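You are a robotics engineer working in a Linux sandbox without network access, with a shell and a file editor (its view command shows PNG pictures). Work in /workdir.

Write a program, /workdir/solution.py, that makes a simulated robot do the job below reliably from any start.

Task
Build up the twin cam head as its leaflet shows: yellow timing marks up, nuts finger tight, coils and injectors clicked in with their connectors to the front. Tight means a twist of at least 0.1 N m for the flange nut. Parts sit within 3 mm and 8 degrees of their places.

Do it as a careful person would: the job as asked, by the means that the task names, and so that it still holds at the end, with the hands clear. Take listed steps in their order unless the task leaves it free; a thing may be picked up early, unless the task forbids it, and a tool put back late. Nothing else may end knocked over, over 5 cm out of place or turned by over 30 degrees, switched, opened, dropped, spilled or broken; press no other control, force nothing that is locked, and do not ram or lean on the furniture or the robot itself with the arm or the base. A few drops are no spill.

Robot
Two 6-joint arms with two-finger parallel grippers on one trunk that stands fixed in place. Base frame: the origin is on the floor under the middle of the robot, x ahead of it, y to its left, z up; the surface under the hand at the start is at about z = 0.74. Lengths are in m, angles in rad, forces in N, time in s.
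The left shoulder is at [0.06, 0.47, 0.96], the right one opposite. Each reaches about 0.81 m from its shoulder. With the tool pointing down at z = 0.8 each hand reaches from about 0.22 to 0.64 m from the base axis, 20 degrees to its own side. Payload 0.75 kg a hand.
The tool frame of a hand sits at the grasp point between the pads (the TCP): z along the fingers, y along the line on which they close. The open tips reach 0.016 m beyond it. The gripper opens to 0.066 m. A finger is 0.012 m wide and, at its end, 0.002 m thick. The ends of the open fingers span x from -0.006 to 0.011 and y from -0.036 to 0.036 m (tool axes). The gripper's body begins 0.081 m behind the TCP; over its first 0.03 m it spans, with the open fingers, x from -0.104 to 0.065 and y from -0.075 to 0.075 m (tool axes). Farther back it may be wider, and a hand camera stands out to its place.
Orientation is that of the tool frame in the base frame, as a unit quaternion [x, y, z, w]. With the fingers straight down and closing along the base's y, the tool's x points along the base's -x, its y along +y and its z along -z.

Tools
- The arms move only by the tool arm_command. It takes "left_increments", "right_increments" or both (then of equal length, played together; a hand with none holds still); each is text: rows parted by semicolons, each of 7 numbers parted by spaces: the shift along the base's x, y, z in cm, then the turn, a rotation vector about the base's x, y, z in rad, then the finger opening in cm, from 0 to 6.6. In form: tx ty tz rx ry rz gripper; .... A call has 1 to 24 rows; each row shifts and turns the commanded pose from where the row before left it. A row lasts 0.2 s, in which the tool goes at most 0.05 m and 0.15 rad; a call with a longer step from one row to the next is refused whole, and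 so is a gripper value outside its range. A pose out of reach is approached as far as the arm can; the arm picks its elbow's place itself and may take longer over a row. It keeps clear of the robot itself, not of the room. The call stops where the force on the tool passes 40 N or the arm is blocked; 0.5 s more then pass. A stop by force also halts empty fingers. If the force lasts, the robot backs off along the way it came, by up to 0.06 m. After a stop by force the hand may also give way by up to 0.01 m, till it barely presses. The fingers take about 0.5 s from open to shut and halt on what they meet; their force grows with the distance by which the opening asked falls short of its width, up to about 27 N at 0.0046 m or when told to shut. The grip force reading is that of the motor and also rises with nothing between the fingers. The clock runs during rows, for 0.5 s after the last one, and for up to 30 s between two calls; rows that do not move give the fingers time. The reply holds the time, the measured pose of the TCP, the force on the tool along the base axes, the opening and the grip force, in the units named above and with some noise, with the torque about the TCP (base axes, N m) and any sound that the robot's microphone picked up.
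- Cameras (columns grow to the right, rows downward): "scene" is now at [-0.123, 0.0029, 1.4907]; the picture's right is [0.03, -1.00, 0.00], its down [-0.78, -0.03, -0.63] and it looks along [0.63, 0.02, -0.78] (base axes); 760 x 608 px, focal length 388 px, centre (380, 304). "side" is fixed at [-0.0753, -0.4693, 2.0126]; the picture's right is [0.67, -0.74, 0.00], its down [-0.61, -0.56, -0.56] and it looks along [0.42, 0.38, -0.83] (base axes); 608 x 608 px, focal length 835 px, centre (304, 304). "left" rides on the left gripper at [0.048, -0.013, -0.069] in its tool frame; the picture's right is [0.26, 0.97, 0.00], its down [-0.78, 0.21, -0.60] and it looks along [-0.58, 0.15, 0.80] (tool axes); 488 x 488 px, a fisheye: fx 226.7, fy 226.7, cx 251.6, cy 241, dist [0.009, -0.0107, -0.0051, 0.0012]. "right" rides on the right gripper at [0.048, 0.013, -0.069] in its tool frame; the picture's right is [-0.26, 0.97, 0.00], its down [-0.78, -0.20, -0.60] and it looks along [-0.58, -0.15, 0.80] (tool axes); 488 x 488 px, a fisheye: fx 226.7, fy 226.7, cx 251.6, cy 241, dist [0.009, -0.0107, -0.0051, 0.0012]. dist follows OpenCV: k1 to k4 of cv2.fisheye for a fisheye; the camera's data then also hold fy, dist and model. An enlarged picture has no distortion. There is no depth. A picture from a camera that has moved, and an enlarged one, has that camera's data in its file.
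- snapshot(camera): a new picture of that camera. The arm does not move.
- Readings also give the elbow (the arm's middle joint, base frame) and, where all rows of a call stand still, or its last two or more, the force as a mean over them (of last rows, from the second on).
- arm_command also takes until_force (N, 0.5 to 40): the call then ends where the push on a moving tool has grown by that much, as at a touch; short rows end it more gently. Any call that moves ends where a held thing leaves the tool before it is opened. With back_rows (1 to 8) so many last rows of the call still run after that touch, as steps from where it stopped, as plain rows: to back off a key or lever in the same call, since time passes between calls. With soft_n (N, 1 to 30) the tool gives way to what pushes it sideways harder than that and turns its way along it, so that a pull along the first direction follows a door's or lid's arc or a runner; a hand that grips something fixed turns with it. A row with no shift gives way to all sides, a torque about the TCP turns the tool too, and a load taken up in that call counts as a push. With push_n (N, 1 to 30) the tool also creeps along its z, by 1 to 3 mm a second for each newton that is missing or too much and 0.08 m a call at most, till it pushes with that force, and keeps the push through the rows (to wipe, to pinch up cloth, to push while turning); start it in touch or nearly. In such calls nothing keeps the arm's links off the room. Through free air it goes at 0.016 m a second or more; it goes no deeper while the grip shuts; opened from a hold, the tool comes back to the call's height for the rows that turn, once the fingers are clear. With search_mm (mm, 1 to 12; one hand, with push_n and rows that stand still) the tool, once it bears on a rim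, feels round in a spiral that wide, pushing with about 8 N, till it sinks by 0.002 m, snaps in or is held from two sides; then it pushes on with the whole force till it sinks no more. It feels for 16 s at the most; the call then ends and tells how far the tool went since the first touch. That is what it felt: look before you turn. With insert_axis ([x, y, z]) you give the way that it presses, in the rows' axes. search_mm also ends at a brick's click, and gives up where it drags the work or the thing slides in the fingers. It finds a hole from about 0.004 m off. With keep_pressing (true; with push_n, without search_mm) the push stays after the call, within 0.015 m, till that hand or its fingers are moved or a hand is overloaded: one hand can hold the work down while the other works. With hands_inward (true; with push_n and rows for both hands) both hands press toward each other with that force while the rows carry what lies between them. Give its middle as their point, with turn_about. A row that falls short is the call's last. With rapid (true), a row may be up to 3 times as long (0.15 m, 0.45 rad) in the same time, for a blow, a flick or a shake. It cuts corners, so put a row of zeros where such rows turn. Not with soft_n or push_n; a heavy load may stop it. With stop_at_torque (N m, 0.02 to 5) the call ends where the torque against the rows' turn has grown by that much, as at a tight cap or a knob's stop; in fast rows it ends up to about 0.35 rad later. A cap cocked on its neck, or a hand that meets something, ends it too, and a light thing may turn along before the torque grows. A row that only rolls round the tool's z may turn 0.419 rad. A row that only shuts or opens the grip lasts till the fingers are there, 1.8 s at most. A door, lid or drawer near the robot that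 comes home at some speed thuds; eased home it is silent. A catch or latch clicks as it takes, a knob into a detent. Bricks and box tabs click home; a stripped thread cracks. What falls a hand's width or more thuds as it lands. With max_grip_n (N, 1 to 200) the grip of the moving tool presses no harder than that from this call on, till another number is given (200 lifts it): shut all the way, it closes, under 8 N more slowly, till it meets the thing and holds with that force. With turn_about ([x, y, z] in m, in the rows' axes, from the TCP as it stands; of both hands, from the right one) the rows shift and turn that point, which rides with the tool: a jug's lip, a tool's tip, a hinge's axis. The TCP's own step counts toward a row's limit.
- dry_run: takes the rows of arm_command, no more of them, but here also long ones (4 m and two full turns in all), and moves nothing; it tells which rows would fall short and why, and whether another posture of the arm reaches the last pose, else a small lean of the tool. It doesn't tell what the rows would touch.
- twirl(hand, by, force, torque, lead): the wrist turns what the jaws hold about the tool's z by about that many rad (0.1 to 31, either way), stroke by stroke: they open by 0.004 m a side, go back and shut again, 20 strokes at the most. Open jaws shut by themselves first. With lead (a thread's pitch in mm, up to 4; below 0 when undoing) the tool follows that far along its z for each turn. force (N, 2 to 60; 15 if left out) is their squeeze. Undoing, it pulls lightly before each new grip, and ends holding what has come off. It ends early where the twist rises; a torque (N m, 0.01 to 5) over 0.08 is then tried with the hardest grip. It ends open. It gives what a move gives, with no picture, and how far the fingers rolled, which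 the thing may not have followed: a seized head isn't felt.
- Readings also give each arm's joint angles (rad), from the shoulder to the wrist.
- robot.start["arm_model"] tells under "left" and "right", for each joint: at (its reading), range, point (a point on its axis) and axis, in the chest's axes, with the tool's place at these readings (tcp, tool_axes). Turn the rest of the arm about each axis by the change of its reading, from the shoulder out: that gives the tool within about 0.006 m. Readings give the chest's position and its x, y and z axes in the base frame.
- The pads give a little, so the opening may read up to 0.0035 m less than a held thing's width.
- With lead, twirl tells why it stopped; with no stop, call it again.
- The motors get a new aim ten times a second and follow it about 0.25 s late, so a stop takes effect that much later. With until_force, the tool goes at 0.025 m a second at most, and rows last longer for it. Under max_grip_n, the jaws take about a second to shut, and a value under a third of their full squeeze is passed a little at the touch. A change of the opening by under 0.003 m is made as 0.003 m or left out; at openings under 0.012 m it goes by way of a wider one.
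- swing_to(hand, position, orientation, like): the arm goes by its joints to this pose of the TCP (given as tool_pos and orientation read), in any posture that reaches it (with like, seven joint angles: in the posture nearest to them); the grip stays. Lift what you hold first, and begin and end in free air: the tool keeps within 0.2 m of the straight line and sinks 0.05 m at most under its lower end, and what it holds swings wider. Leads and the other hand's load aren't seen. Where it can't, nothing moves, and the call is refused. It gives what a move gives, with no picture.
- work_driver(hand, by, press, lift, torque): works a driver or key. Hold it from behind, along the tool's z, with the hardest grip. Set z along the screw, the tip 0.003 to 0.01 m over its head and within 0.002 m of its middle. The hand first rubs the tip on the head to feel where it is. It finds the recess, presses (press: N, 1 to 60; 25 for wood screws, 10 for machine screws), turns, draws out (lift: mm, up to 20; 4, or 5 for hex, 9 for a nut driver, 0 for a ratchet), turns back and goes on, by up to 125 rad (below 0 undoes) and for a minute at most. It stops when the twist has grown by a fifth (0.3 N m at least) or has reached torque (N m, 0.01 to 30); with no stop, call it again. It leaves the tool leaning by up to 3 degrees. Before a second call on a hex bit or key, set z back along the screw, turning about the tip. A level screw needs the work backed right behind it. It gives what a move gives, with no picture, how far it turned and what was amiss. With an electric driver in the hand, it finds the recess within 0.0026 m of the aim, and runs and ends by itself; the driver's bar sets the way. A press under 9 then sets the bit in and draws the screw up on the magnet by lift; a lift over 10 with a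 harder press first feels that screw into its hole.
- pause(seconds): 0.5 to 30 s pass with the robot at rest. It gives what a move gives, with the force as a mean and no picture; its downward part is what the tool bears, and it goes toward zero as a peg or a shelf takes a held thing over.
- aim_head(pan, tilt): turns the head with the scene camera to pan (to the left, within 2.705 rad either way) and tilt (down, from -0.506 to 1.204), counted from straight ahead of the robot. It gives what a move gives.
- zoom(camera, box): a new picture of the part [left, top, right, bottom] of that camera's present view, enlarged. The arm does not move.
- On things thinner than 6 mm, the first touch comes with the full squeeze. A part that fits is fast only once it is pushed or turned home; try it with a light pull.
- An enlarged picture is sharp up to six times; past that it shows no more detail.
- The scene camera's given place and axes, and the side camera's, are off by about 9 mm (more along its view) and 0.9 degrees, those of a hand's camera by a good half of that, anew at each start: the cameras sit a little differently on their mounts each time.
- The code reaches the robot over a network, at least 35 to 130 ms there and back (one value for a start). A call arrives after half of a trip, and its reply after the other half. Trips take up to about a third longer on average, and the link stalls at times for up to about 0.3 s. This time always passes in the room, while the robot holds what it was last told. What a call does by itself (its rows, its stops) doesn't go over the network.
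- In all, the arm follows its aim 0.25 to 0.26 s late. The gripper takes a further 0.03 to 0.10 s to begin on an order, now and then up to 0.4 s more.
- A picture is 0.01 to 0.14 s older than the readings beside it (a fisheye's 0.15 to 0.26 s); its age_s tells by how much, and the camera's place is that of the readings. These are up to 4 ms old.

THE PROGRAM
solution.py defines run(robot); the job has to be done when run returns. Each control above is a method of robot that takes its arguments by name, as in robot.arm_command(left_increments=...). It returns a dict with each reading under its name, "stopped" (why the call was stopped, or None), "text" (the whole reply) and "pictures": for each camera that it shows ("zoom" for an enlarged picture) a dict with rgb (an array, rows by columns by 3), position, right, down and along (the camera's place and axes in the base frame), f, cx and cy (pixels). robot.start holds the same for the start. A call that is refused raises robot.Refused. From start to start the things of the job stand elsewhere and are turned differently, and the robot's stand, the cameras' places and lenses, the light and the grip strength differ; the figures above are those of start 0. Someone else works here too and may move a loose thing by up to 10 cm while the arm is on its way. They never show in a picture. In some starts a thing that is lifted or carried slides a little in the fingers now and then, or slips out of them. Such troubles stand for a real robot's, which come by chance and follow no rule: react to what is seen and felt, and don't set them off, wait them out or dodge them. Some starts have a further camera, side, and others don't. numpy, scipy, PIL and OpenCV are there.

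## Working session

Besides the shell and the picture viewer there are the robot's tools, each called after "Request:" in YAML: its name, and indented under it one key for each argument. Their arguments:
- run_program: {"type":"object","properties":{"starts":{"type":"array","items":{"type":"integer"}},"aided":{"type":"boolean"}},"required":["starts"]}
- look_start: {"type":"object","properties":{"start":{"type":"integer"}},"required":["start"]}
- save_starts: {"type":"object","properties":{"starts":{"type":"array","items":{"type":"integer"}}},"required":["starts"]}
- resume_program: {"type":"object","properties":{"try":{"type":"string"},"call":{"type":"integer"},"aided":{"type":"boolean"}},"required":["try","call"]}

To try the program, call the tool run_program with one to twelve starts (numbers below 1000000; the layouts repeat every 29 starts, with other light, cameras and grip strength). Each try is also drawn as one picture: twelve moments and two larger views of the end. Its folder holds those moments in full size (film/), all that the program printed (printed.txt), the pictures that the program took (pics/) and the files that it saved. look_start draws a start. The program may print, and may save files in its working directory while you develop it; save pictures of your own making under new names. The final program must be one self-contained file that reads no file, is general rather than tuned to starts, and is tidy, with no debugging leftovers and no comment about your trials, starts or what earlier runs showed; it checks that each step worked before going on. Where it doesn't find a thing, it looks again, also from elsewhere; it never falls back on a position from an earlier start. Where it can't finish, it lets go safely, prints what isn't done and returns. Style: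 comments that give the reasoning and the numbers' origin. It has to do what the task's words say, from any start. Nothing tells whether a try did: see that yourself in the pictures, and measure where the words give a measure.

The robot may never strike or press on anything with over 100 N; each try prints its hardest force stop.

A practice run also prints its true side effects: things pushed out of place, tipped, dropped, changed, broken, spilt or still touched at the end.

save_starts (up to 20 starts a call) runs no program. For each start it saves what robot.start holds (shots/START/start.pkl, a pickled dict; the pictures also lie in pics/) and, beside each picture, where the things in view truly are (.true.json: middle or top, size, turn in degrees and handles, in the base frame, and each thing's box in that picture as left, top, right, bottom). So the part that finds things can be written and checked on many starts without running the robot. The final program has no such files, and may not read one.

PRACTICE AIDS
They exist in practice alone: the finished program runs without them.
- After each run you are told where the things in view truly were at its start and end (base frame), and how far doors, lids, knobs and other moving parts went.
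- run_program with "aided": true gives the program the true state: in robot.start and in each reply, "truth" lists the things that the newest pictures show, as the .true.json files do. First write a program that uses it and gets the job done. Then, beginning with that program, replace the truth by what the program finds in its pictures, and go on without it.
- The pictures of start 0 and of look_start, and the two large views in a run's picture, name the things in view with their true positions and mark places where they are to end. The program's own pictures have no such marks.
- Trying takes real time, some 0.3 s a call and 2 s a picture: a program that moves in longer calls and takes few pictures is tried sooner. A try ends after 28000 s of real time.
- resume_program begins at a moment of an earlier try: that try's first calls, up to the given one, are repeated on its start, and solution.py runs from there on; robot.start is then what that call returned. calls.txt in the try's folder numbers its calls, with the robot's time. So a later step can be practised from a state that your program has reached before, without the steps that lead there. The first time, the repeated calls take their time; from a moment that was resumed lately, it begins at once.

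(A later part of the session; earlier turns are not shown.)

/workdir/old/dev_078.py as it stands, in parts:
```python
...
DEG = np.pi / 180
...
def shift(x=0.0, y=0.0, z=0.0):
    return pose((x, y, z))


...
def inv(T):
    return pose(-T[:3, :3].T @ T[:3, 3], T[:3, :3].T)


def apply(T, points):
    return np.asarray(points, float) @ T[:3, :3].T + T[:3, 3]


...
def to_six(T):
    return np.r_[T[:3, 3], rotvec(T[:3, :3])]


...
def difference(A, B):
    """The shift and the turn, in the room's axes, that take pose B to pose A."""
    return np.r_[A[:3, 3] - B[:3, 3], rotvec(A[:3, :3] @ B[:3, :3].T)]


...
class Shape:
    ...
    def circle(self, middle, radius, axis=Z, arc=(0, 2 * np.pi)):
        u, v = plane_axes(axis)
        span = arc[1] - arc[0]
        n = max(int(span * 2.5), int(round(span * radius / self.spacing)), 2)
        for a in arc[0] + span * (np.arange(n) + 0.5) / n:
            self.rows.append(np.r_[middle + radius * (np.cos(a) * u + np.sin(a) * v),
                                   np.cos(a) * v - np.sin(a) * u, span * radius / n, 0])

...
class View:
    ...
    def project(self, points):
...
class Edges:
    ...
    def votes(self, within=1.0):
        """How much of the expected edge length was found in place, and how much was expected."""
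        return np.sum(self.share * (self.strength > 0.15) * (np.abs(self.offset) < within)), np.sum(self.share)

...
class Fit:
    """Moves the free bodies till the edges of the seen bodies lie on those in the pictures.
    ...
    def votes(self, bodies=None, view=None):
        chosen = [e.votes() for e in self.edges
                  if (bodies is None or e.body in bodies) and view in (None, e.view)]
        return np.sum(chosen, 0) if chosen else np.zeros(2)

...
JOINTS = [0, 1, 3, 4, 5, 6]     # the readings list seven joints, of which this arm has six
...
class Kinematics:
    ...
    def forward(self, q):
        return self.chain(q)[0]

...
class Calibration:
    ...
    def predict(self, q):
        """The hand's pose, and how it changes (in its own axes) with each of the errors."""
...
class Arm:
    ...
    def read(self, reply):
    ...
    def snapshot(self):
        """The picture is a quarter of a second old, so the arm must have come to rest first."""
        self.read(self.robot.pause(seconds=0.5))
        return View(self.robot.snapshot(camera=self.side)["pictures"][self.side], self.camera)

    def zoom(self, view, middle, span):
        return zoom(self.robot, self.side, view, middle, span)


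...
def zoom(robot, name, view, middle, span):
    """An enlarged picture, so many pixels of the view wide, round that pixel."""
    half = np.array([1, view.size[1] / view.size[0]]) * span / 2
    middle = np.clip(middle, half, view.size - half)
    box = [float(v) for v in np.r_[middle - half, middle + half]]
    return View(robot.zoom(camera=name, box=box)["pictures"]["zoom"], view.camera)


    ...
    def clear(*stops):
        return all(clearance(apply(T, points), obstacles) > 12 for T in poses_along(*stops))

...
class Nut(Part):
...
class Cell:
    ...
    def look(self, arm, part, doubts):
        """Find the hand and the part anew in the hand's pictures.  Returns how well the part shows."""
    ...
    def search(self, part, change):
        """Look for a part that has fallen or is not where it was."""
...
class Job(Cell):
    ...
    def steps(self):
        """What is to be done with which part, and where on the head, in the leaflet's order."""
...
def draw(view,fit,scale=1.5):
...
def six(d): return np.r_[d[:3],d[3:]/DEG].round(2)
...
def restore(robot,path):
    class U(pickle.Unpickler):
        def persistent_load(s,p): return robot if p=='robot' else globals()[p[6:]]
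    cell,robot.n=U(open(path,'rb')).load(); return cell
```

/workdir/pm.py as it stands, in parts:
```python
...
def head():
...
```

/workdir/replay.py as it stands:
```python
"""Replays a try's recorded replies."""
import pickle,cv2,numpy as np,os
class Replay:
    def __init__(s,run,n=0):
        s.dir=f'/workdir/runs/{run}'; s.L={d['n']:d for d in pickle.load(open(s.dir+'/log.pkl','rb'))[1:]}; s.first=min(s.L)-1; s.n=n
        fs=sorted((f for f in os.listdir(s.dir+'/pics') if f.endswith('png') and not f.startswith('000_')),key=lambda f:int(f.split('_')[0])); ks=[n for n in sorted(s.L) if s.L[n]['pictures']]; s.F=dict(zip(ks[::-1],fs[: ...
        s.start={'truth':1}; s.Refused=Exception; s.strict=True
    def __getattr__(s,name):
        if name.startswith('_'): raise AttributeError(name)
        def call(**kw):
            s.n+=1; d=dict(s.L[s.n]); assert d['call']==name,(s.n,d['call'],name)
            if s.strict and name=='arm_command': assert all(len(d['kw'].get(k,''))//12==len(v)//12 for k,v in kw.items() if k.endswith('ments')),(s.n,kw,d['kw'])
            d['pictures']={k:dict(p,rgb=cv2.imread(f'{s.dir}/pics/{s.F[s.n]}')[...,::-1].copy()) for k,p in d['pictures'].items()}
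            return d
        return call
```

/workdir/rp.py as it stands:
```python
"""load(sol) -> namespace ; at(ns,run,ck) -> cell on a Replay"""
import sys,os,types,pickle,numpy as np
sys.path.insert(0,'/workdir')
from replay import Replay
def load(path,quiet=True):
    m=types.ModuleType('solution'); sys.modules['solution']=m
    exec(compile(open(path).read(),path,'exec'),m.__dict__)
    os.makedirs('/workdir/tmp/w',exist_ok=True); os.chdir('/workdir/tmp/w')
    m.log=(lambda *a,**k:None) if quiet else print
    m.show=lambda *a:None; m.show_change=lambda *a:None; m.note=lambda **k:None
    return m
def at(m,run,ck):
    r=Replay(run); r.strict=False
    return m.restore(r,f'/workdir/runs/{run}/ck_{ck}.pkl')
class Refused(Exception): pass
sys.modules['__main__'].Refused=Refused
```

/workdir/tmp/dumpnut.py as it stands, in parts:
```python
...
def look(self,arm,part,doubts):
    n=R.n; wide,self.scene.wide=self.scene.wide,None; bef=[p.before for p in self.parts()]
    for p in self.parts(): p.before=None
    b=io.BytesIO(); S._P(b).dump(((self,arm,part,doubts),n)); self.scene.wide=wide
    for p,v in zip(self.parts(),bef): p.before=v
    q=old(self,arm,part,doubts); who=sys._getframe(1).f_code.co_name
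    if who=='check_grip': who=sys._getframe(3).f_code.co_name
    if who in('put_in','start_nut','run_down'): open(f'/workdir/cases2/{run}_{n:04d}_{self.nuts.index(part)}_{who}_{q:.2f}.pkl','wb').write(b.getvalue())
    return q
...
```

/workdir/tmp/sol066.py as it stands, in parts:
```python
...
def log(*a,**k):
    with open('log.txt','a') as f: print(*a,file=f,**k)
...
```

```bash
cd /workdir && cat > tmp/evnut.py <<'E'
import sys,glob,os,time,pickle,re
sys.path.insert(0,'/workdir')
import rp
from replay import Replay
S=rp.load(sys.argv[1]); globals().update({k:v for k,v in S.__dict__.items() if not k.startswith('__')})
lines=[]; S.log=lambda *a,**k:lines.append(' '.join(map(str,a)))
if os.environ.get('PRE'): exec(open(os.environ['PRE']).read())
RS={}
for f in sorted(sum([glob.glob('/workdir/cases2/'+p) for p in sys.argv[2:]],[])):
    name=os.path.basename(f)[:-4]; run='_'.join(name.split('_')[:2])
    if run not in RS: RS={run:Replay(run)}
    R=RS[run]; c,arm,part,doubts=restore(R,f); before=part.T; lines.clear()
    q=c.look(arm,part,doubts)
    started=c.steps()[12+c.nuts.index(part)][2]
    rest=difference(arm.hand.T,(lambda c2:(c2[1].read(R.L[R.n+1]),c2[1].calibration.predict(c2[1].q)[0])[1])(restore(R,f)))
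    print(name[9:].ljust(28),'%.2f'%q,'slid',six(to_six(inv(before)@part.T)).round(1),'hand',six(rest).round(1)[:3],'nut',(part.world-started)[:3,3].round(1),[re.search(r'surprise (\d+)',l)[1]+'R'*('REF' in l) for l in lines if 'sighted' in l])
E
cat > tmp/play.py <<'E'
_init=S.Fit.__init__
def init(self,views,seen,free,obstacles=(),doubts=(6,4,2.5,1.5,1,1),ties=None):
    P={'bridge':(0.5,0.5,0.05,0.003,0.001,0.005),'camshaft':(0.3,1,0.2,0.002,0.06,0.002),'cradle':(1,1,0.3,0.001,0.001,0.005),'tray':(1,1,0.3,0.001,0.001,0.005),'stand':(1,1,0.3,0.001,0.001,0.005)}
    loose={b:P[b.name] for b in seen or () if b.name in P and b not in free and free}
    Ts={b:b.T for b in loose}
    _init(self,views,seen,free|loose,obstacles,doubts,ties)
    if os.environ.get('V'):
        for b in loose:
            if self.votes([b])[1]>15: print('        ',b.name,six(to_six(inv(Ts[b])@b.T)),self.votes([b]).round())
    for b in loose: b.T=Ts[b]
S.Fit.__init__=init
S.Nut.slid=(1,1,3,0.02,0.015,0.03)
E
export OMP_NUM_THREADS=1 OPENBLAS_NUM_THREADS=1; python3 tmp/evnut.py /workdir/old/dev_078.py '*put_in*' '*start_nut*' > tmp/o1.txt & PRE=/workdir/tmp/play.py python3 tmp/evnut.py /workdir/old/dev_078.py '*put_in*' '*start_nut*' > tmp/o2.txt; wait; paste -d'\n' tmp/o1.txt <(sed 's/^[^ ]* */                            /' tmp/o2.txt) | sed 's/\[ /[/g; s/  */ /g'
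```

```text
105_0644_0_put_in_0.58 0.58 slid [-1.1 -0. 0.5 -0.2 -2. -0.4] hand [2.8 0.2 -0.2] nut [1.3 2.7 15.2] ['36']
 0.61 slid [0.9 0.2 0.1 -0.2 -1.2 -0.6] hand [2.9 0.3 -0.2] nut [3.2 1.7 14.7] ['23']
105_0655_0_put_in_0.61 0.61 slid [-1.9 0.1 -0.6 0.5 -1.1 -0.2] hand [2.6 0.3 -0.2] nut [6.4 4.3 24.6] ['124R']
 0.66 slid [-2. 0.1 -0.6 0.3 -0.6 -0.2] hand [2.6 0.3 -0.2] nut [6.4 4.3 24.6] ['51R', '97R']
105_0752_0_put_in_0.64 0.64 slid [0.2 0.2 -0.1 0.1 -1.7 0.5] hand [1.6 -0.2 -0.2] nut [2. 3.3 10.2] ['14']
 0.66 slid [-0.1 0.2 -0.1 -0. -1. 0.2] hand [1.8 -0.1 -0.1] nut [1.9 3.5 10.2] ['7']
105_0768_0_put_in_0.60 0.60 slid [-0.4 0.1 0.2 1.4 -4.1 -0.9] hand [4.7 0.9 -0.4] nut [4.5 0.2 22. ] ['46']
 0.51 slid [-0.4 0. 0.1 1.1 -2.5 -0.7] hand [4.6 1. -0.4] nut [4.5 0.3 21.9] ['32']
105_0846_0_put_in_0.63 0.63 slid [0.2 0.2 0.1 -0.2 -1. 1.1] hand [2.2 0.3 -0.2] nut [2.7 2.4 8. ] ['26']
 0.64 slid [0.2 0.2 0.1 -0.2 -1. 1.2] hand [1.9 0.7 0.1] nut [2.3 2.8 8.3] ['16']
105_1449_3_put_in_0.73 0.73 slid [-0.2 0.1 0.5 -0.1 -0.1 -0.2] hand [0.3 0.4 -0. ] nut [0.7 2. 16.5] ['1']
 0.73 slid [-0.2 0.1 0.5 -0.1 -0.1 -0.2] hand [0.1 -0.2 -0.2] nut [0.5 1.3 16.3] ['0']
105_1458_3_start_nut_0.70 0.70 slid [-0. -0. -0. -0.3 -0.1 0.7] hand [0.6 0.3 0. ] nut [0.5 0.5 0.2] ['0']
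 0.70 slid [-0. -0. -0. -0.3 -0.1 0.7] hand [0.6 -0.1 -0. ] nut [0.5 0.2 0.2] ['2']
44_1646_0_put_in_0.76 0.76 slid [-0.1 0.2 0.3 -0. -0.2 -0. ] hand [-0. -0.3 0.4] nut [2.2 -0.2 14.6] ['2']
 0.76 slid [-0.1 0.2 0.3 -0. -0.2 -0. ] hand [-0. -0.3 0.6] nut [2.2 -0.2 14.9] ['1']
44_1659_0_put_in_0.77 0.77 slid [-0. -0. 0. -0. -0.1 -0.2] hand [-0.1 -0.3 0.1] nut [-0.4 0.9 11.9] ['2']
 0.77 slid [-0. -0. 0. -0. -0.1 -0.2] hand [0. -0.3 0.2] nut [-0.3 0.9 12. ] ['1']
44_1722_0_put_in_0.76 0.76 slid [-0.1 0.1 0.2 -0. -0.2 0.2] hand [0. -0.3 0.6] nut [-0.4 1.1 16.6] ['2']
 0.76 slid [-0.1 0.1 0.2 -0. -0.2 0.2] hand [-0. -0.2 0.8] nut [-0.4 1.2 16.8] ['3']
44_1739_0_put_in_0.72 0.72 slid [0. -0.2 -1.5 0.2 -0. 0.2] hand [0. -0.2 0.4] nut [0.1 0.1 15.3] ['2']
 0.72 slid [0. -0.2 -1.5 0.2 -0. 0.2] hand [0.1 -0.3 0.4] nut [0.2 0. 15.4] ['1']
44_1755_0_put_in_0.79 0.79 slid [0.8 0.3 -0.5 0.4 -1.7 0.2] hand [-0.1 -0.1 0. ] nut [1.1 -0.7 14.7] ['3']
 0.79 slid [0.8 0.3 -0.5 0.4 -1.7 0.2] hand [-0. -0.2 0.2] nut [1.3 -0.7 14.8] ['1']
44_1770_0_start_nut_0.76 0.76 slid [1.6 -0. -0.6 0.5 -0.6 -1.8] hand [-0.1 -0.2 0.4] nut [0.4 -0.2 0.2] ['1']
 0.76 slid [1.6 -0. -0.6 0.5 -0.6 -1.8] hand [0. -0.2 0.3] nut [0.6 -0.2 0.2] ['1']
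44_1945_1_put_in_0.84 0.84 slid [0.2 0.1 0.2 -0.1 0.1 -0.5] hand [0.2 0.1 0.2] nut [0.8 0.6 16.7] ['3']
 0.84 slid [0.2 0.1 0.2 -0.1 0.1 -0.5] hand [0.1 0.2 0.4] nut [0.7 0.7 16.8] ['4']
44_1956_1_start_nut_0.82 0.82 slid [0.1 0. -0.2 -0. 0. -0.1] hand [0.2 -0.2 0.4] nut [0.1 -0.2 0.2] ['2']
 0.82 slid [0.1 0. -0.2 -0. 0. -0.1] hand [0.3 -0.2 0.5] nut [0.2 -0.2 0.4] ['2']
50_0736_0_put_in_0.66 0.66 slid [-0.1 0. 0.1 0. -0.2 -0. ] hand [0.8 -0.4 -0.7] nut [-0.6 0.1 12.4] ['5']
 0.66 slid [-0.1 0. 0.1 -0. -0.2 -0.1] hand [0.4 -0.3 -0. ] nut [-1.1 0.1 13.1] ['1']
50_0748_0_start_nut_0.48 0.48 slid [0.1 -0.2 -0. 0.2 1.2 0.1] hand [0.1 -0.2 0.6] nut [ 4.9 20.5 -28.3] ['11']
 0.41 slid [-5.9 -1. 0.8 -0. -0.2 0. ] hand [0.4 -0.1 -0.2] nut [-0.1 23.5 -27.8] ['4']
50_0805_0_put_in_0.59 0.59 slid [0. -0. 0.1 -0.3 -0.1 0.2] hand [0.7 -0. -0.6] nut [1.2 1.3 9.7] ['1']
 0.59 slid [0. -0. 0.1 -0.3 -0.1 0.2] hand [0.4 -0.3 -0.3] nut [0.8 1. 10.1] ['2']
50_0817_0_put_in_0.55 0.55 slid [0.1 -0.1 0.1 0. -0. 0.2] hand [0.8 -0.2 -0.3] nut [0. 0.1 13.2] ['2']
 0.55 slid [0.1 -0.1 0.1 0. -0. 0.2] hand [0.3 -0.2 0.3] nut [-0.4 0.1 13.7] ['2']
50_0829_0_start_nut_0.68 0.68 slid [0.8 -0.1 -0.6 -0.8 5. -0.5] hand [0.5 0.1 -0.1] nut [0.3 0. -0.3] ['8']
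 0.58 slid [0.3 -0.1 -0.1 -0.1 0.2 -0. ] hand [0.4 0.4 0. ] nut [-0.2 0.5 0.2] ['3']
50_0897_0_put_in_0.59 0.59 slid [-0. -0. 0.3 -0.2 -0.2 0.2] hand [0.7 -0. -0.6] nut [-0.9 2.9 9.5] ['2']
 0.59 slid [-0. -0. 0.3 -0.2 -0.2 0.2] hand [0.3 -0. -0. ] nut [-1.3 2.9 10. ] ['2']
50_0906_0_start_nut_0.64 0.64 slid [1.7 0. -1.4 -0.5 5.1 -0.4] hand [0.6 -0.4 -0.4] nut [1. -0.4 -0.5] ['7']
 0.59 slid [0.3 -0.2 -0.7 -0.1 0.2 0. ] hand [0.4 -0.2 -0.2] nut [-0.4 0.4 0.4] ['3']
50_0976_0_put_in_0.59 0.59 slid [-0.3 0.1 -0.3 -0.4 4.3 0.8] hand [0.5 -0.3 -0.4] nut [2.5 0.3 14.3] ['2']
 0.52 slid [0.7 0.1 -0.3 -0.4 2.5 0.2] hand [0.3 -0.4 0.1] nut [3. -0.3 14.9] ['4']
50_1033_0_put_in_0.59 0.59 slid [-0.1 -0. 0.2 -0.1 -0.2 0.3] hand [0.8 0. -0.5] nut [1.1 -0.1 16.2] ['2']
 0.59 slid [-0.1 -0. 0.2 -0.1 -0.2 0.3] hand [0.3 -0.2 -0.1] nut [0.7 -0.3 16.6] ['2']
50_1043_0_put_in_0.51 0.51 slid [0.1 0.2 -0.4 0.6 2.7 0.9] hand [1.1 -0.2 -0.4] nut [1.2 -1. 20.4] ['2']
 0.57 slid [0.6 0.2 -0.4 0.6 1.6 0.5] hand [0.3 -0.2 0.3] nut [0.9 -1.2 21.1] ['2']
50_1053_0_put_in_0.57 0.57 slid [0. -0.1 0. -0.1 0. -0.3] hand [0.9 -0.2 -0.4] nut [-2. 1.4 6.5] ['5']
 0.57 slid [0. -0.1 0. -0.1 0. -0.3] hand [0.4 -0.2 -0. ] nut [-2.4 1.4 7. ] ['2']
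50_1065_0_start_nut_0.68 0.68 slid [0.5 -0.2 -0.2 -0.6 3.3 0.1] hand [0.4 -0.2 0.1] nut [0.4 -0. -0.2] ['8']
 0.68 slid [2.2 0. -0.3 -0.4 2.2 -0.4] hand [0.4 0.2 0.2] nut [1.9 -0.5 -0.2] ['6']
50_1249_1_put_in_0.86 0.86 slid [-0.2 0.1 -0.1 0. 0. 0.1] hand [-0.1 0.2 0. ] nut [0.3 1.3 16.9] ['1']
 0.86 slid [-0.2 0.1 -0.1 0. 0. 0.1] hand [-0.1 0.1 0. ] nut [0.3 1.2 16.9] ['1']
50_1261_1_start_nut_0.81 0.81 slid [-0.6 -0. -0.2 -0.3 -0.1 -0.4] hand [-0.4 -0. -0. ] nut [0.5 -0.4 -0. ] ['1']
 0.81 slid [-0.6 -0. -0.2 -0.3 -0.1 -0.4] hand [-0.3 -0.1 -0. ] nut [0.6 -0.4 -0. ] ['0']
55_1213_0_put_in_0.71 0.71 slid [-0. -0. -0.1 -0.1 -0.1 -0.1] hand [-0.5 -0.9 0.2] nut [0.3 0.9 16.5] ['6']
 0.71 slid [-0. -0. -0.1 -0.1 -0.1 -0.1] hand [-0.5 -0.9 0.2] nut [0.4 0.9 16.4] ['5']
55_1229_0_start_nut_0.63 0.63 slid [-0. -0. -0.2 -0.1 -0.2 0.5] hand [-0.6 -0.7 0.4] nut [-0.1 -0.1 0.5] ['1']
 0.63 slid [-0. -0. -0.2 -0.1 -0.2 0.5] hand [-0.3 -0.7 0.2] nut [0.2 -0.1 0.4] ['1']
55_1287_0_put_in_0.69 0.69 slid [-0.2 0. -0. -0.3 -0.2 -0.1] hand [-0.3 -1.1 0.3] nut [-1.7 -0.7 16.9] ['7']
 0.69 slid [-0.2 0. -0. -0.3 -0.2 -0.1] hand [-0.2 -1. 0.2] nut [-1.6 -0.6 16.9] ['6']
55_1298_0_start_nut_0.70 0.70 slid [0.9 -0. -0.3 0.1 -0.2 0.3] hand [0. -1. -0.] nut [0.2 -0.1 0.5] ['2']
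 0.72 slid [0.9 -0. -0.3 0.1 -0.1 0.2] hand [0.2 -1.1 -0.1] nut [0.4 -0.2 0.4] ['1']
55_1600_2_put_in_0.87 0.87 slid [-0.2 0. 0.3 -0. -0.1 0.3] hand [-0.2 -0.9 0.1] nut [-1.1 2.4 17.6] ['6']
 0.87 slid [-0.2 0. 0.3 -0. -0.1 0.3] hand [-0.3 -0.6 0.2] nut [-1.2 2.6 17.7] ['4']
55_1629_2_put_in_0.85 0.85 slid [-0.1 -0. 0.2 -0.2 -0.1 0.4] hand [-0. -0.6 0.3] nut [0.6 -1.4 15. ] ['4']
 0.85 slid [-0.1 -0. 0.2 -0.2 -0.1 0.4] hand [-0.2 -0.4 0.5] nut [0.4 -1.2 15.1] ['2']
55_1638_2_start_nut_0.81 0.81 slid [-0.6 0.1 -0.2 -0.1 -0.1 0.9] hand [-0.1 -0.6 0.1] nut [0.8 -0.3 0.1] ['0']
 0.81 slid [-0.6 0.1 -0.2 -0.1 -0.1 0.9] hand [-0.2 -0.1 0.2] nut [0.6 0.1 0.2] ['3']
```

```bash
cd /workdir && python3 - <<'E'
import pickle,numpy as np
np.set_printoptions(precision=3,suppress=True,linewidth=200)
L=pickle.load(open('runs/078_start105/log.pkl','rb'))
for d in L:
    if 752<=d['n']<=772 or 655<=d['n']<=658:
        rows=[np.array(r.split(),float) for r in d['kw'].get('left_increments','').split(';') if r]
        print(d['n'],d['call'],np.sum(rows,0)[:6].round(2) if rows else '',np.array(d.get('left_tool_pos',0))*1000,np.array(d.get('left_joint angles',0)),d.get('left_force'),[np.array(p['position'])*1000 for p in d['pictures'].values()], 'SHORT'*('reach' in d.get('text','')))
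E
```

```text
655 arm_command [ 0.48  0.23  1.36 -0.02 -0.03  0.02] [674.3  40.1 912. ] [ 0.609  1.131  0.     0.421  0.009  0.717 -0.061] [-13.8, 9.3, 0.0] [] 
656 pause  [674.3  40.1 912. ] [ 0.609  1.131  0.     0.421  0.009  0.717 -0.061] [-13.2, 10.0, 0.1] [] 
657 snapshot  0 0 None [array([599.6,  79.9, 920.2])] 
658 zoom  0 0 None [array([599.6,  79.9, 920.2])] 
752 arm_command [ 3.56 -4.97 -1.55 -0.    0.03 -0.36] [667.   41.7 896.6] [ 0.606  1.061  0.     0.609  0.056  0.597 -0.112] [4.8, -3.8, 1.5] [] 
753 pause  [667.   41.7 896.6] [ 0.606  1.061  0.     0.609  0.056  0.597 -0.112] [4.5, -2.6, 1.7] [] 
754 snapshot  0 0 None [array([592.9,  83.5, 905. ])] 
755 zoom  0 0 None [array([592.9,  83.5, 905. ])] 
756 arm_command [-0.46 -0.69  0.26  0.01  0.02 -0.01] [663.9  37.5 897.1] [ 0.611  1.091  0.     0.536  0.065  0.668 -0.11 ] [-13.4, 10.0, 0.1] [] 
757 arm_command [ 0.47  0.56 -0.46  0.    0.    0.  ] [665.3  39.  893.3] [ 0.606  1.096  0.     0.536  0.08   0.665 -0.131] [-11.0, 8.5, 0.5] [] 
758 arm_command [ 0.01 -0.07 -0.29  0.    0.    0.  ] [665.4  39.1 889.6] [ 0.606  1.103  0.     0.536  0.08   0.66  -0.133] [-10.8, 7.9, 1.6] [] 
759 arm_command [-0.01  0.02  0.46  0.    0.    0.  ] [665.   39.2 889.4] [ 0.606  1.103  0.     0.534  0.08   0.665 -0.131] [-11.3, 7.5, -0.7] [] 
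760 arm_command [-0.03 -0.05  0.08  0.    0.    0.  ] [665.1  39.3 889.3] [ 0.606  1.103  0.     0.534  0.08   0.665 -0.133] [-2.2, 1.2, -0.8] [] 
761 arm_command [ 0.06  0.03 -0.07  0.    0.    0.  ] [665.8  39.1 892.5] [ 0.606  1.103  0.     0.525  0.08   0.67  -0.133] [-13.9, 8.1, 0.0] [] 
762 arm_command [-0.47 -0.48  0.28  0.    0.    0.  ] [665.3  38.5 892.2] [ 0.607  1.103  0.     0.525  0.07   0.67  -0.124] [9.0, -4.6, 0.0] [] 
763 arm_command [0.18 0.27 0.04 0.   0.   0.  ] [663.3  36.9 889.1] [ 0.611  1.103  0.     0.532  0.073  0.668 -0.124] [3.4, -3.2, -0.9] [] 
764 arm_command [-0.12 -0.38 -0.27  0.    0.    0.  ] [664.3  36.9 892.7] [ 0.611  1.103  0.     0.525  0.068  0.67  -0.122] [0.8, 0.4, 0.6] [] 
765 arm_command [0.31 0.67 0.49 0.   0.   0.  ] [664.6  39.2 889.6] [ 0.606  1.103  0.     0.532  0.079  0.67  -0.131] [0.2, -0.1, -1.6] [] 
766 arm_command [ 0.04 -0.15 -0.77  0.    0.    0.  ] [665.7  38.5 891.1] [ 0.606  1.103  0.     0.532  0.08   0.66  -0.131] [2.8, -2.7, 1.9] [] 
767 arm_command [-0.09  0.02  0.15  0.    0.    0.  ] [665.5  38.6 890.7] [ 0.606  1.103  0.     0.532  0.079  0.663 -0.131] [3.2, -2.3, 0.5] [] 
768 arm_command [-0.19 -0.51  3.53 -0.02 -0.03  0.  ] [667.   37.3 908.6] [ 0.609  1.091  0.     0.504  0.061  0.682 -0.108] [4.7, -1.9, -2.8] [] 
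769 pause  [667.   37.3 908.6] [ 0.609  1.091  0.     0.504  0.061  0.682 -0.108] [4.7, -2.9, -3.1] [] 
770 snapshot  0 0 None [array([593.4,  79.4, 917.8])] 
771 zoom  0 0 None [array([593.4,  79.4, 917.8])] 
772 arm_command [ 0.03  0.17  1.79 -0.04 -0.04 -0.  ] [667.3  38.7 928.3] [ 0.606  1.019  0.     0.609  0.075  0.597 -0.127] [17.4, -10.5, -0.9] [] 
```

```bash
cd /workdir && cat > tmp/stud.py <<'E'
import sys,glob,os,time,pickle,re
sys.path.insert(0,'/workdir')
import rp
from replay import Replay
S=rp.load('/workdir/old/dev_078.py'); globals().update({k:v for k,v in S.__dict__.items() if not k.startswith('__')})
R=Replay('078_start105'); ims=[]; cal=None
for f in sorted(glob.glob('/workdir/cases2/078_start105_0*put_in*')):
    c,arm,part,doubts=restore(R,f); arm.rest[:]=0; cal=cal or arm.calibration; arm.calibration=cal
    w=arm.snapshot(); z=arm.zoom(w,np.array([200,200]),100)
    fit=Fit([w,z],c.marks,{},arm.fingers+[part],(1,))
    im=draw(w,fit,3)[0:560,500:1350]; ims.append(cv2.resize(im,None,fx=0.8,fy=0.8))
cv2.imwrite('/workdir/tmp/a.jpg',np.vstack([np.hstack(ims[:2]),np.hstack(ims[2:4])])[...,::-1])
E
python3 tmp/stud.py
```

```text
(no output)
```

View /workdir/tmp/a.jpg

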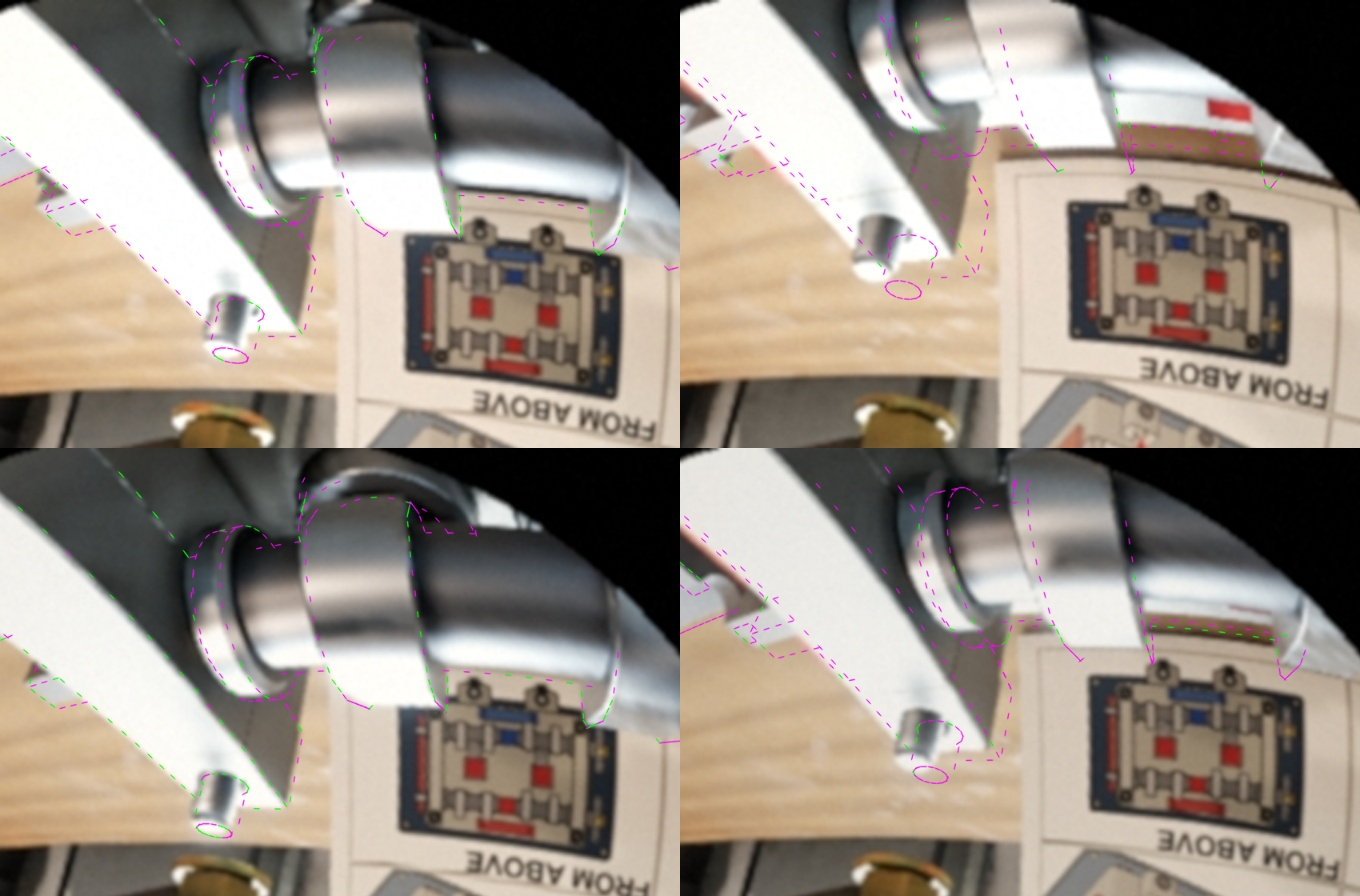

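```bash
cd /workdir && cat > tmp/stud2.py <<'E'
import sys,glob,os,time,pickle,re
sys.path.insert(0,'/workdir')
import rp
from replay import Replay
S=rp.load('/workdir/old/dev_078.py'); globals().update({k:v for k,v in S.__dict__.items() if not k.startswith('__')})
np.set_printoptions(precision=3,suppress=True)
R=Replay('078_start105'); cal=None
for f in sorted(glob.glob('/workdir/cases2/078_start105_*put_in*')):
    c,arm,part,doubts=restore(R,f); arm.rest[:]=0; cal=cal or arm.calibration; arm.calibration=cal
    w=arm.snapshot(); r=arm.reply; q=np.array(r['left_joint angles'])[JOINTS]
    print(q,arm.q-q,arm.kinematics.forward(q)[:3,3]-np.array(r['left_tool_pos'])*1000,r['chest position'],r['chest axes'][0],np.array(r['left_tool_pos'])*1000,arm.hand.T[:3,3], r['left_elbow'], np.array(r['right_tool_pos'])*1000)
print(cal.errors[:6]/DEG,cal.errors[6:9],cal.errors[9:12]/DEG,c.head.T[:3,3])
for run in ('078_start44','078_start50','078_start55'):
    c=rp.at(S,run,'s11'); cal=c.left.calibration; print(cal.errors[:6]/DEG,cal.errors[6:9],cal.errors[9:12]/DEG,c.head.T[:3,3])
E
python3 tmp/stud2.py
```

```text
[ 0.607  1.07   0.578  0.056  0.618 -0.112] [ 0.001 -0.001 -0.001 -0.    -0.    -0.   ] [ 0.294  0.886 -0.993] [-0.0, -0.0, 0.96] [1.0, 0.0, 0.0] [667.4  39.5 901.9] [656.568  15.348 898.646] [0.2991, 0.303, 1.0519] [ 297.1 -548.6  995.3]
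[ 0.609  1.131  0.421  0.009  0.717 -0.061] [ 0.    -0.001 -0.001  0.    -0.    -0.   ] [ 0.071  0.277 -0.905] [-0.0, -0.0, 0.96] [1.0, 0.0, 0.0] [674.3  40.1 912. ] [663.226  15.801 908.69 ] [0.3028, 0.3001, 1.0341] [ 297.1 -548.7  995.2]
[ 0.606  1.061  0.609  0.056  0.597 -0.112] [ 0.     0.001 -0.     0.    -0.001  0.   ] [-0.037  0.332  0.194] [-0.0, -0.0, 0.96] [1.0, 0.0, 0.0] [667.   41.7 896.6] [656.234  17.61  893.343] [0.299, 0.3039, 1.054] [ 297.6 -549.3  995.5]
[ 0.609  1.091  0.504  0.061  0.682 -0.108] [ 0.     0.     0.    -0.001  0.    -0.   ] [0.17  0.177 0.414] [-0.0, -0.0, 0.96] [1.0, 0.0, 0.0] [667.   37.3 908.6] [655.961  13.127 905.112] [0.3012, 0.3018, 1.045] [ 297.6 -549.3  995.5]
[ 0.611  1.073  0.585  0.037  0.613 -0.077] [-0.001  0.001 -0.    -0.001 -0.    -0.001] [-0.461 -0.359  0.371] [-0.0, -0.0, 0.96] [1.0, 0.0, 0.0] [667.2  40.5 895.8] [656.25   16.256 892.463] [0.299, 0.3029, 1.051] [ 297.6 -549.3  995.4]
[ 0.476  0.468  1.447  0.007  0.939 -0.075] [ 0.    -0.    -0.001 -0.001  0.     0.   ] [-0.116  0.046 -0.417] [-0.0, -0.0, 0.96] [1.0, 0.0, 0.0] [528.5 227.4 908.5] [519.361 208.456 896.051] [0.2269, 0.3837, 1.2011] [ 299.  -550.2  995.8]
[ 1.359  0.753 -0.718 -0.046 -3.365  2.208] [-14.79   -0.099   2.937] [-0.131 -0.395  0.536] [584.437 112.927 740.   ]
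[ 0.777  0.439 -0.033 -1.161  3.116 -0.191] [ 7.644 -6.03   1.682] [ 0.096 -0.355 -0.387] [589.232 115.552 740.   ]
[-0.245 -0.134 -0.162  0.377  0.208  1.638] [-9.02  8.14 -1.72] [-0.04   0.243  0.119] [586.96 134.32 740.  ]
[-1.905  0.2   -0.019  2.938  2.666  1.978] [ 6.392 -0.226  2.704] [-0.157 -0.093  0.259] [597.338 131.462 740.   ]
```

```bash
cd /workdir && cat src/g_survey.py; grep -n "LOST" runs/078_start44/log.txt | cut -c1-150; grep -n -E "site |not found|FOUND|checkpoint case" runs/078_start44/log.txt | cut -c1-130 | head -40
```

```text
# ---------------------------------------------------------------- finding things on the bench

class Plan:
    """A view redrawn from straight above, on level planes at any height, as a field of edge directions."""

    def __init__(self, view, middle, reach, step):
        self.view, self.middle, self.step = view, np.array([*middle[:2], 0.0]), step
        self.size = cv2.getOptimalDFTSize(int(2 * reach / step))
        line = (np.arange(self.size) - self.size // 2) * step
        self.points = self.middle + np.dstack([*np.meshgrid(line, line), np.zeros((self.size, self.size))])
        pixel = np.linalg.norm(self.middle + BENCH * Z - view.camera.world[:3, 3]) / view.f
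        self.image = cv2.GaussianBlur(view.smooth, (0, 0), max(0.3, 0.35 * step / pixel))
        self.spectra = {}

    def spectrum(self, level):
        if level not in self.spectra:
            pixels = self.view.project(self.points + level * Z)
            field = edge_field(sample(self.image, pixels), 0.9)
            self.spectra[level] = fft2((field[..., 0] + 1j * field[..., 1]) * self.view.contains(pixels))
        return self.spectra[level]

    def scores(self, bodies):
        """How well the bodies, which stand at the plan's middle, show at each of its points.  An edge
        is drawn into the nearest of a few levels, so that perspective holds all over the plan."""
        eye, layer = self.view.camera.world[:3, 3], 6 * self.step
        edges = [Edges(self.view, body, bodies) for body in bodies]
        points, directions = (np.vstack(part) for part in zip(*[edge_points(e.body, self.view, e.rows) for e in edges]))
        levels = BENCH + layer * np.round((points[:, 2:] - BENCH) / layer)
        flat, ahead = (eye + (p - eye) * (levels - eye[2]) / (p[:, 2:] - eye[2]) for p in (points, points + directions))
        across = (ahead - flat) @ (-1j, 1, 0)
        weights = np.concatenate([e.rows[:, 6] for e in edges]) * across ** 2 / np.maximum(np.abs(across), 1e-6)
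        cells = np.round((flat - self.middle)[:, 1::-1] / self.step).astype(int) % self.size
        total = 0
        for level in np.unique(levels):
            stencil, chosen = np.zeros((self.size, self.size), np.complex64), levels[:, 0] == level
            np.add.at(stencil, tuple(cells[chosen].T), weights[chosen])
            total = total + self.spectrum(level) * np.conj(fft2(stencil))
        return ifft2(total).real / np.abs(weights).sum()

    def candidates(self, bodies, rests, count):
        """The likeliest poses of the first body, which the others ride on, with their scores.
        `rests` are the ways that it may stand, as poses on the bench under the origin."""
        scores = []
        for rest in rests:
            bodies[0].T = shift(*self.middle) @ rest
            scores.append(self.scores(bodies))
        best, which = np.max(scores, 0), np.argmax(scores, 0)
        peaks = np.argwhere(best == cv2.dilate(best, np.ones((7, 7), np.uint8)))
        peaks = sorted(map(tuple, peaks), key=lambda cell: -best[cell])[:count]
        return [(best[cell], shift(*self.points[cell]) @ rests[which[cell]]) for cell in peaks]


def standing(step, period=360, rest=shift(z=BENCH)):
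    """A pose on the bench, turned in steps of so many degrees; those that face the robot come first."""
    return [turn(angle * DEG * Z) @ rest for angle in sorted(np.arange(-period / 2, period / 2, step), key=abs)]


def level_doubts(T, across, round, up=0.01, tilt=0.0):
    """The doubts, in its own axes, of a thing at T that mainly slides and turns on the bench."""
    axes, tilt = block_diag(T[:3, :3], T[:3, :3]), max(tilt, 0.002 * up)
    return axes.T @ as_covariance([across, across, up, tilt, tilt, round]) @ axes


def locate(plans, bodies, rests, others, allowed, count=5, up=0.01):
    """Put the first body, which the others ride on, where the plans' views show them best, and tell how well.
    Places inside or behind other things are passed over."""
    first, views = bodies[0], [plan.view for plan in plans]
    tried, best = [], (0.0, first.T)
    for _, first.T in sorted((c for plan in plans for c in plan.candidates(bodies, rests, 16 * count)), key=lambda c: -c[0]):
        points = skin(first)
        middle = points.mean(0)
        if (len(tried) < count and allowed(middle) and all(np.linalg.norm(middle - p) > 6 for p in tried)
                and not hidden(middle[None], views[0].camera.T[:3, 3], others)[0]
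                and clearance(points, others, 0, bench=False) > -2.5):
            tried.append(middle)
            search = (7, 5, 3, 2, 1.5, 1, 1) if up > 5 else (4, 2.5, 1.5, 1, 1)
            quality = Fit(views, bodies, {first: level_doubts(first.T, max(3, up), 0.1, up)}, others, search).likeness(0.37)
            best = max(best, (quality, first.T), key=lambda trial: trial[0])
    first.T = best[1]
    return best[0]


class Scene:
    """The head's camera.  Its given place is some mm and a degree off, till the kit has put that right."""

    DOUBTS = [9, 9, 12] + [0.9 * DEG] * 3

    def __init__(self, robot, pan, tilt, higher):
        self.robot = robot
        robot.aim_head(pan=pan, tilt=tilt)
        picture = robot.snapshot(camera="scene")["pictures"]["scene"]
        self.given = camera_pose(picture)
        self.camera = Body("scene camera", shift(z=higher) @ self.given)
        self.wide = View(picture, self.camera)

    def view(self, middle, reach):
        """An enlarged picture that reaches so far to either side of that point."""
        middle = np.array(middle, float)
        ends = self.wide.project(middle + np.outer((-reach, reach), Y))
        return zoom(self.robot, "scene", self.wide, self.wide.project(middle), np.clip(np.ptp(ends[:, 0]), 110, 600))

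    def tiles(self):
        """Three pictures of all the bench that the hands reach, with the points that they are centred on."""
        return [(self.view((520, y, BENCH + 30), 300), (520, y)) for y in (380, 0, -380)]

    def overview(self):
        """All that bench in one view, of two pictures side by side."""
        middle = self.wide.project(np.array((480, 70, BENCH))).round()
        left, right = (zoom(self.robot, "scene", self.wide, middle + (side, 0), 250) for side in (-125, 125))
        log('   seam', left.centre, right.centre, left.f, right.f, left.size)
        picture = {"rgb": np.hstack([left.rgb, right.rgb]), "f": left.f, "cx": left.centre[0], "cy": left.centre[1]}
        return View(picture, self.camera)

    def level(self, views, fixtures, bodies):
        """Correct the camera, and the fixtures with it, so that these stand flat on the bench."""
        for fixture in fixtures:
            flat = pose((*fixture.T[:2, 3], BENCH), rot(yaw_of(fixture.T) * Z))
            if len(fixtures) == 1:
                self.camera.T = flat @ inv(fixture.T) @ self.camera.T
            fixture.T = flat
        free = {self.camera: self.DOUBTS} | dict.fromkeys(fixtures, [30, 30, 0, 0, 0, 0.1])
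        return Fit(views, bodies, free, doubts=(7, 5, 3, 2, 1.5, 1, 1), ties={self.camera: self.given}).quality()
245:   LOST tappet [526.15 473.16 860.26   0.2    0.23  -0.54] stopped in row 4 (left hand): the held thing left the tool; the commanded pose is now t
891:   LOST bridge [341.56   1.25 884.15  -0.24   0.15 -31.56] stopped in row 12 (left hand): the held thing left the tool; the commanded pose is now 
250:== checkpoint case311 call 311
254:  [v024]   site [520.68 476.61 754.  ] 39 -> 0.00 [524.13 476.4  750.2 ] lean 85
258:  [v025]   site [524.79 472.99 755.28] 20 -> 0.00 [521.56 473.56 751.36] lean 86
262:  [v026]   site [524.79 472.99 754.  ] 140 -> 0.46 [515.15 418.68 742.92] lean 118
263:  FOUND tappet 0.46 True [515.15 418.68 742.92] z [-0.88  0.   -0.47] 
270:== checkpoint case347 call 347
274:  [v027]   site [515.15 418.68 742.92] 20 -> 0.00 [525.14 423.66 749.67] lean 86
278:  [v028]   site [520.68 476.61 754.  ] 39 -> 0.00 [515.66 472.72 752.82] lean 71
282:  [v029]   site [ 649.73 -132.35  774.  ] 19 -> 0.00 [ 624.58 -107.47  794.75] lean 48
286:  [v030]   site [ 671.85 -269.64  754.  ] 16 -> 0.00 [ 655.15 -269.22  770.47] lean 44
290:  [v031]   site [ 655.03 -221.25  770.  ] 19 -> 0.00 [ 647.81 -237.22  761.12] lean 36
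294:  [v032]   site [ 637.83 -258.08  786.  ] 16 -> 0.00 [ 634.41 -273.84  787.35] lean 74
298:  [v033]   site [515.15 418.68 754.  ] 140 -> 0.00 [515.85 487.52 749.12] lean 90
299:  not found tappet 0.00 True [515.15 418.68 742.92] z [-0.88  0.   -0.47] 
303:== checkpoint case427 call 427
307:  [v034]   site [515.15 418.68 742.92] 20 -> 0.00 [525.49 423.97 749.65] lean 88
311:  [v035]   site [520.68 476.61 754.  ] 39 -> 0.00 [520.81 472.27 751.19] lean 81
315:  [v036]   site [515.15 418.68 754.  ] 140 -> 0.00 [521.55 477.71 747.78] lean 101
316:  not found tappet 0.00 True [515.15 418.68 742.92] z [-0.88  0.   -0.47] 
320:== checkpoint case463 call 463
324:  [v037]   site [515.15 418.68 742.92] 20 -> 0.00 [526.03 425.95 752.09] lean 96
328:  [v038]   site [520.08 476.86 754.  ] 38 -> 0.00 [515.37 470.86 751.86] lean 70
332:  [v039]   site [ 649.73 -132.35  774.  ] 19 -> 0.00 [ 623.71 -108.19  794.93] lean 50
336:  [v040]   site [ 671.85 -269.64  754.  ] 16 -> 0.00 [ 645.58 -272.5   777.8 ] lean 87
340:  [v041]   site [ 655.03 -221.25  770.  ] 19 -> 0.00 [ 646.99 -207.63  767.19] lean 62
344:  [v042]   site [ 637.83 -258.08  786.  ] 16 -> 0.00 [ 640.86 -255.74  790.32] lean 78
348:  [v043]   site [515.15 418.68 754.  ] 140 -> 0.00 [522.12 468.55 745.47] lean 94
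349:  not found tappet 0.00 True [515.15 418.68 742.92] z [-0.88  0.   -0.47] 
353:== checkpoint case543 call 543
357:  [v044]   site [515.15 418.68 742.92] 20 -> 0.00 [523.85 423.64 749.28] lean 80
361:  [v045]   site [520.08 476.86 754.  ] 38 -> 0.00 [523.07 471.86 743.32] lean 127
365:  [v046]   site [ 655.02 -220.77  770.  ] 18 -> 0.00 [ 647.95 -207.11  767.34] lean 54
369:  [v047]   site [ 649.73 -132.35  774.  ] 19 -> 0.00 [ 624.44 -107.41  794.49] lean 50
373:  [v048]   site [ 672.56 -269.75  754.  ] 15 -> 0.00 [ 655.37 -271.69  765.17] lean 26
377:  [v049]   site [ 638.51 -258.19  786.  ] 15 -> 0.00 [ 636.7  -269.51  784.98] lean 88
381:  [v050]   site [515.15 418.68 754.  ] 140 -> 0.00 [521.63 477.42 747.98] lean 100
382:  not found tappet 0.00 True [515.15 418.68 742.92] z [-0.88  0.   -0.47] 
386:== checkpoint case623 call 623
390:  [v051]   site [515.15 418.68 742.92] 20 -> 0.00 [525.76 425.8  752.41] lean 95
394:  [v052]   site [520.08 476.86 754.  ] 38 -> 0.00 [515.17 469.22 751.33] lean 71
```

```bash
cd /workdir && cat > tmp/ov.py <<'E'
import sys,glob,os,time,pickle,re
sys.path.insert(0,'/workdir')
import rp
S=rp.load('/workdir/old/dev_078.py'); globals().update({k:v for k,v in S.__dict__.items() if not k.startswith('__')})
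c=rp.at(S,'078_start44','case311'); v=c.case['overview']; im=v.rgb.copy()
W=c.head.T@inv(shift(595,125,740))
cv2.circle(im,tuple(v.project(apply(W,np.array((220,700,754.)))).round().astype(int)),22,(255,0,0),2)
for x in range(200,901,100):
    for y in range(-800,1001,100):
        p=v.project(np.array((x,y,740.))).round().astype(int); cv2.circle(im,tuple(p),2,(0,0,255),-1)
        if y%200==0 and x%200==0: cv2.putText(im,f'{x//100},{y//100}',tuple(p),0,0.4,(0,0,255))
w=c.scene.wide.rgb; side=cv2.imread('/workdir/start0/pics/000_side.png')[...,::-1]
cv2.imwrite('/workdir/tmp/a.jpg',np.vstack([im,np.hstack([w,side,np.zeros((608,152,3),np.uint8)])])[...,::-1])
E
python3 tmp/ov.py
```

```text
(no output)
```

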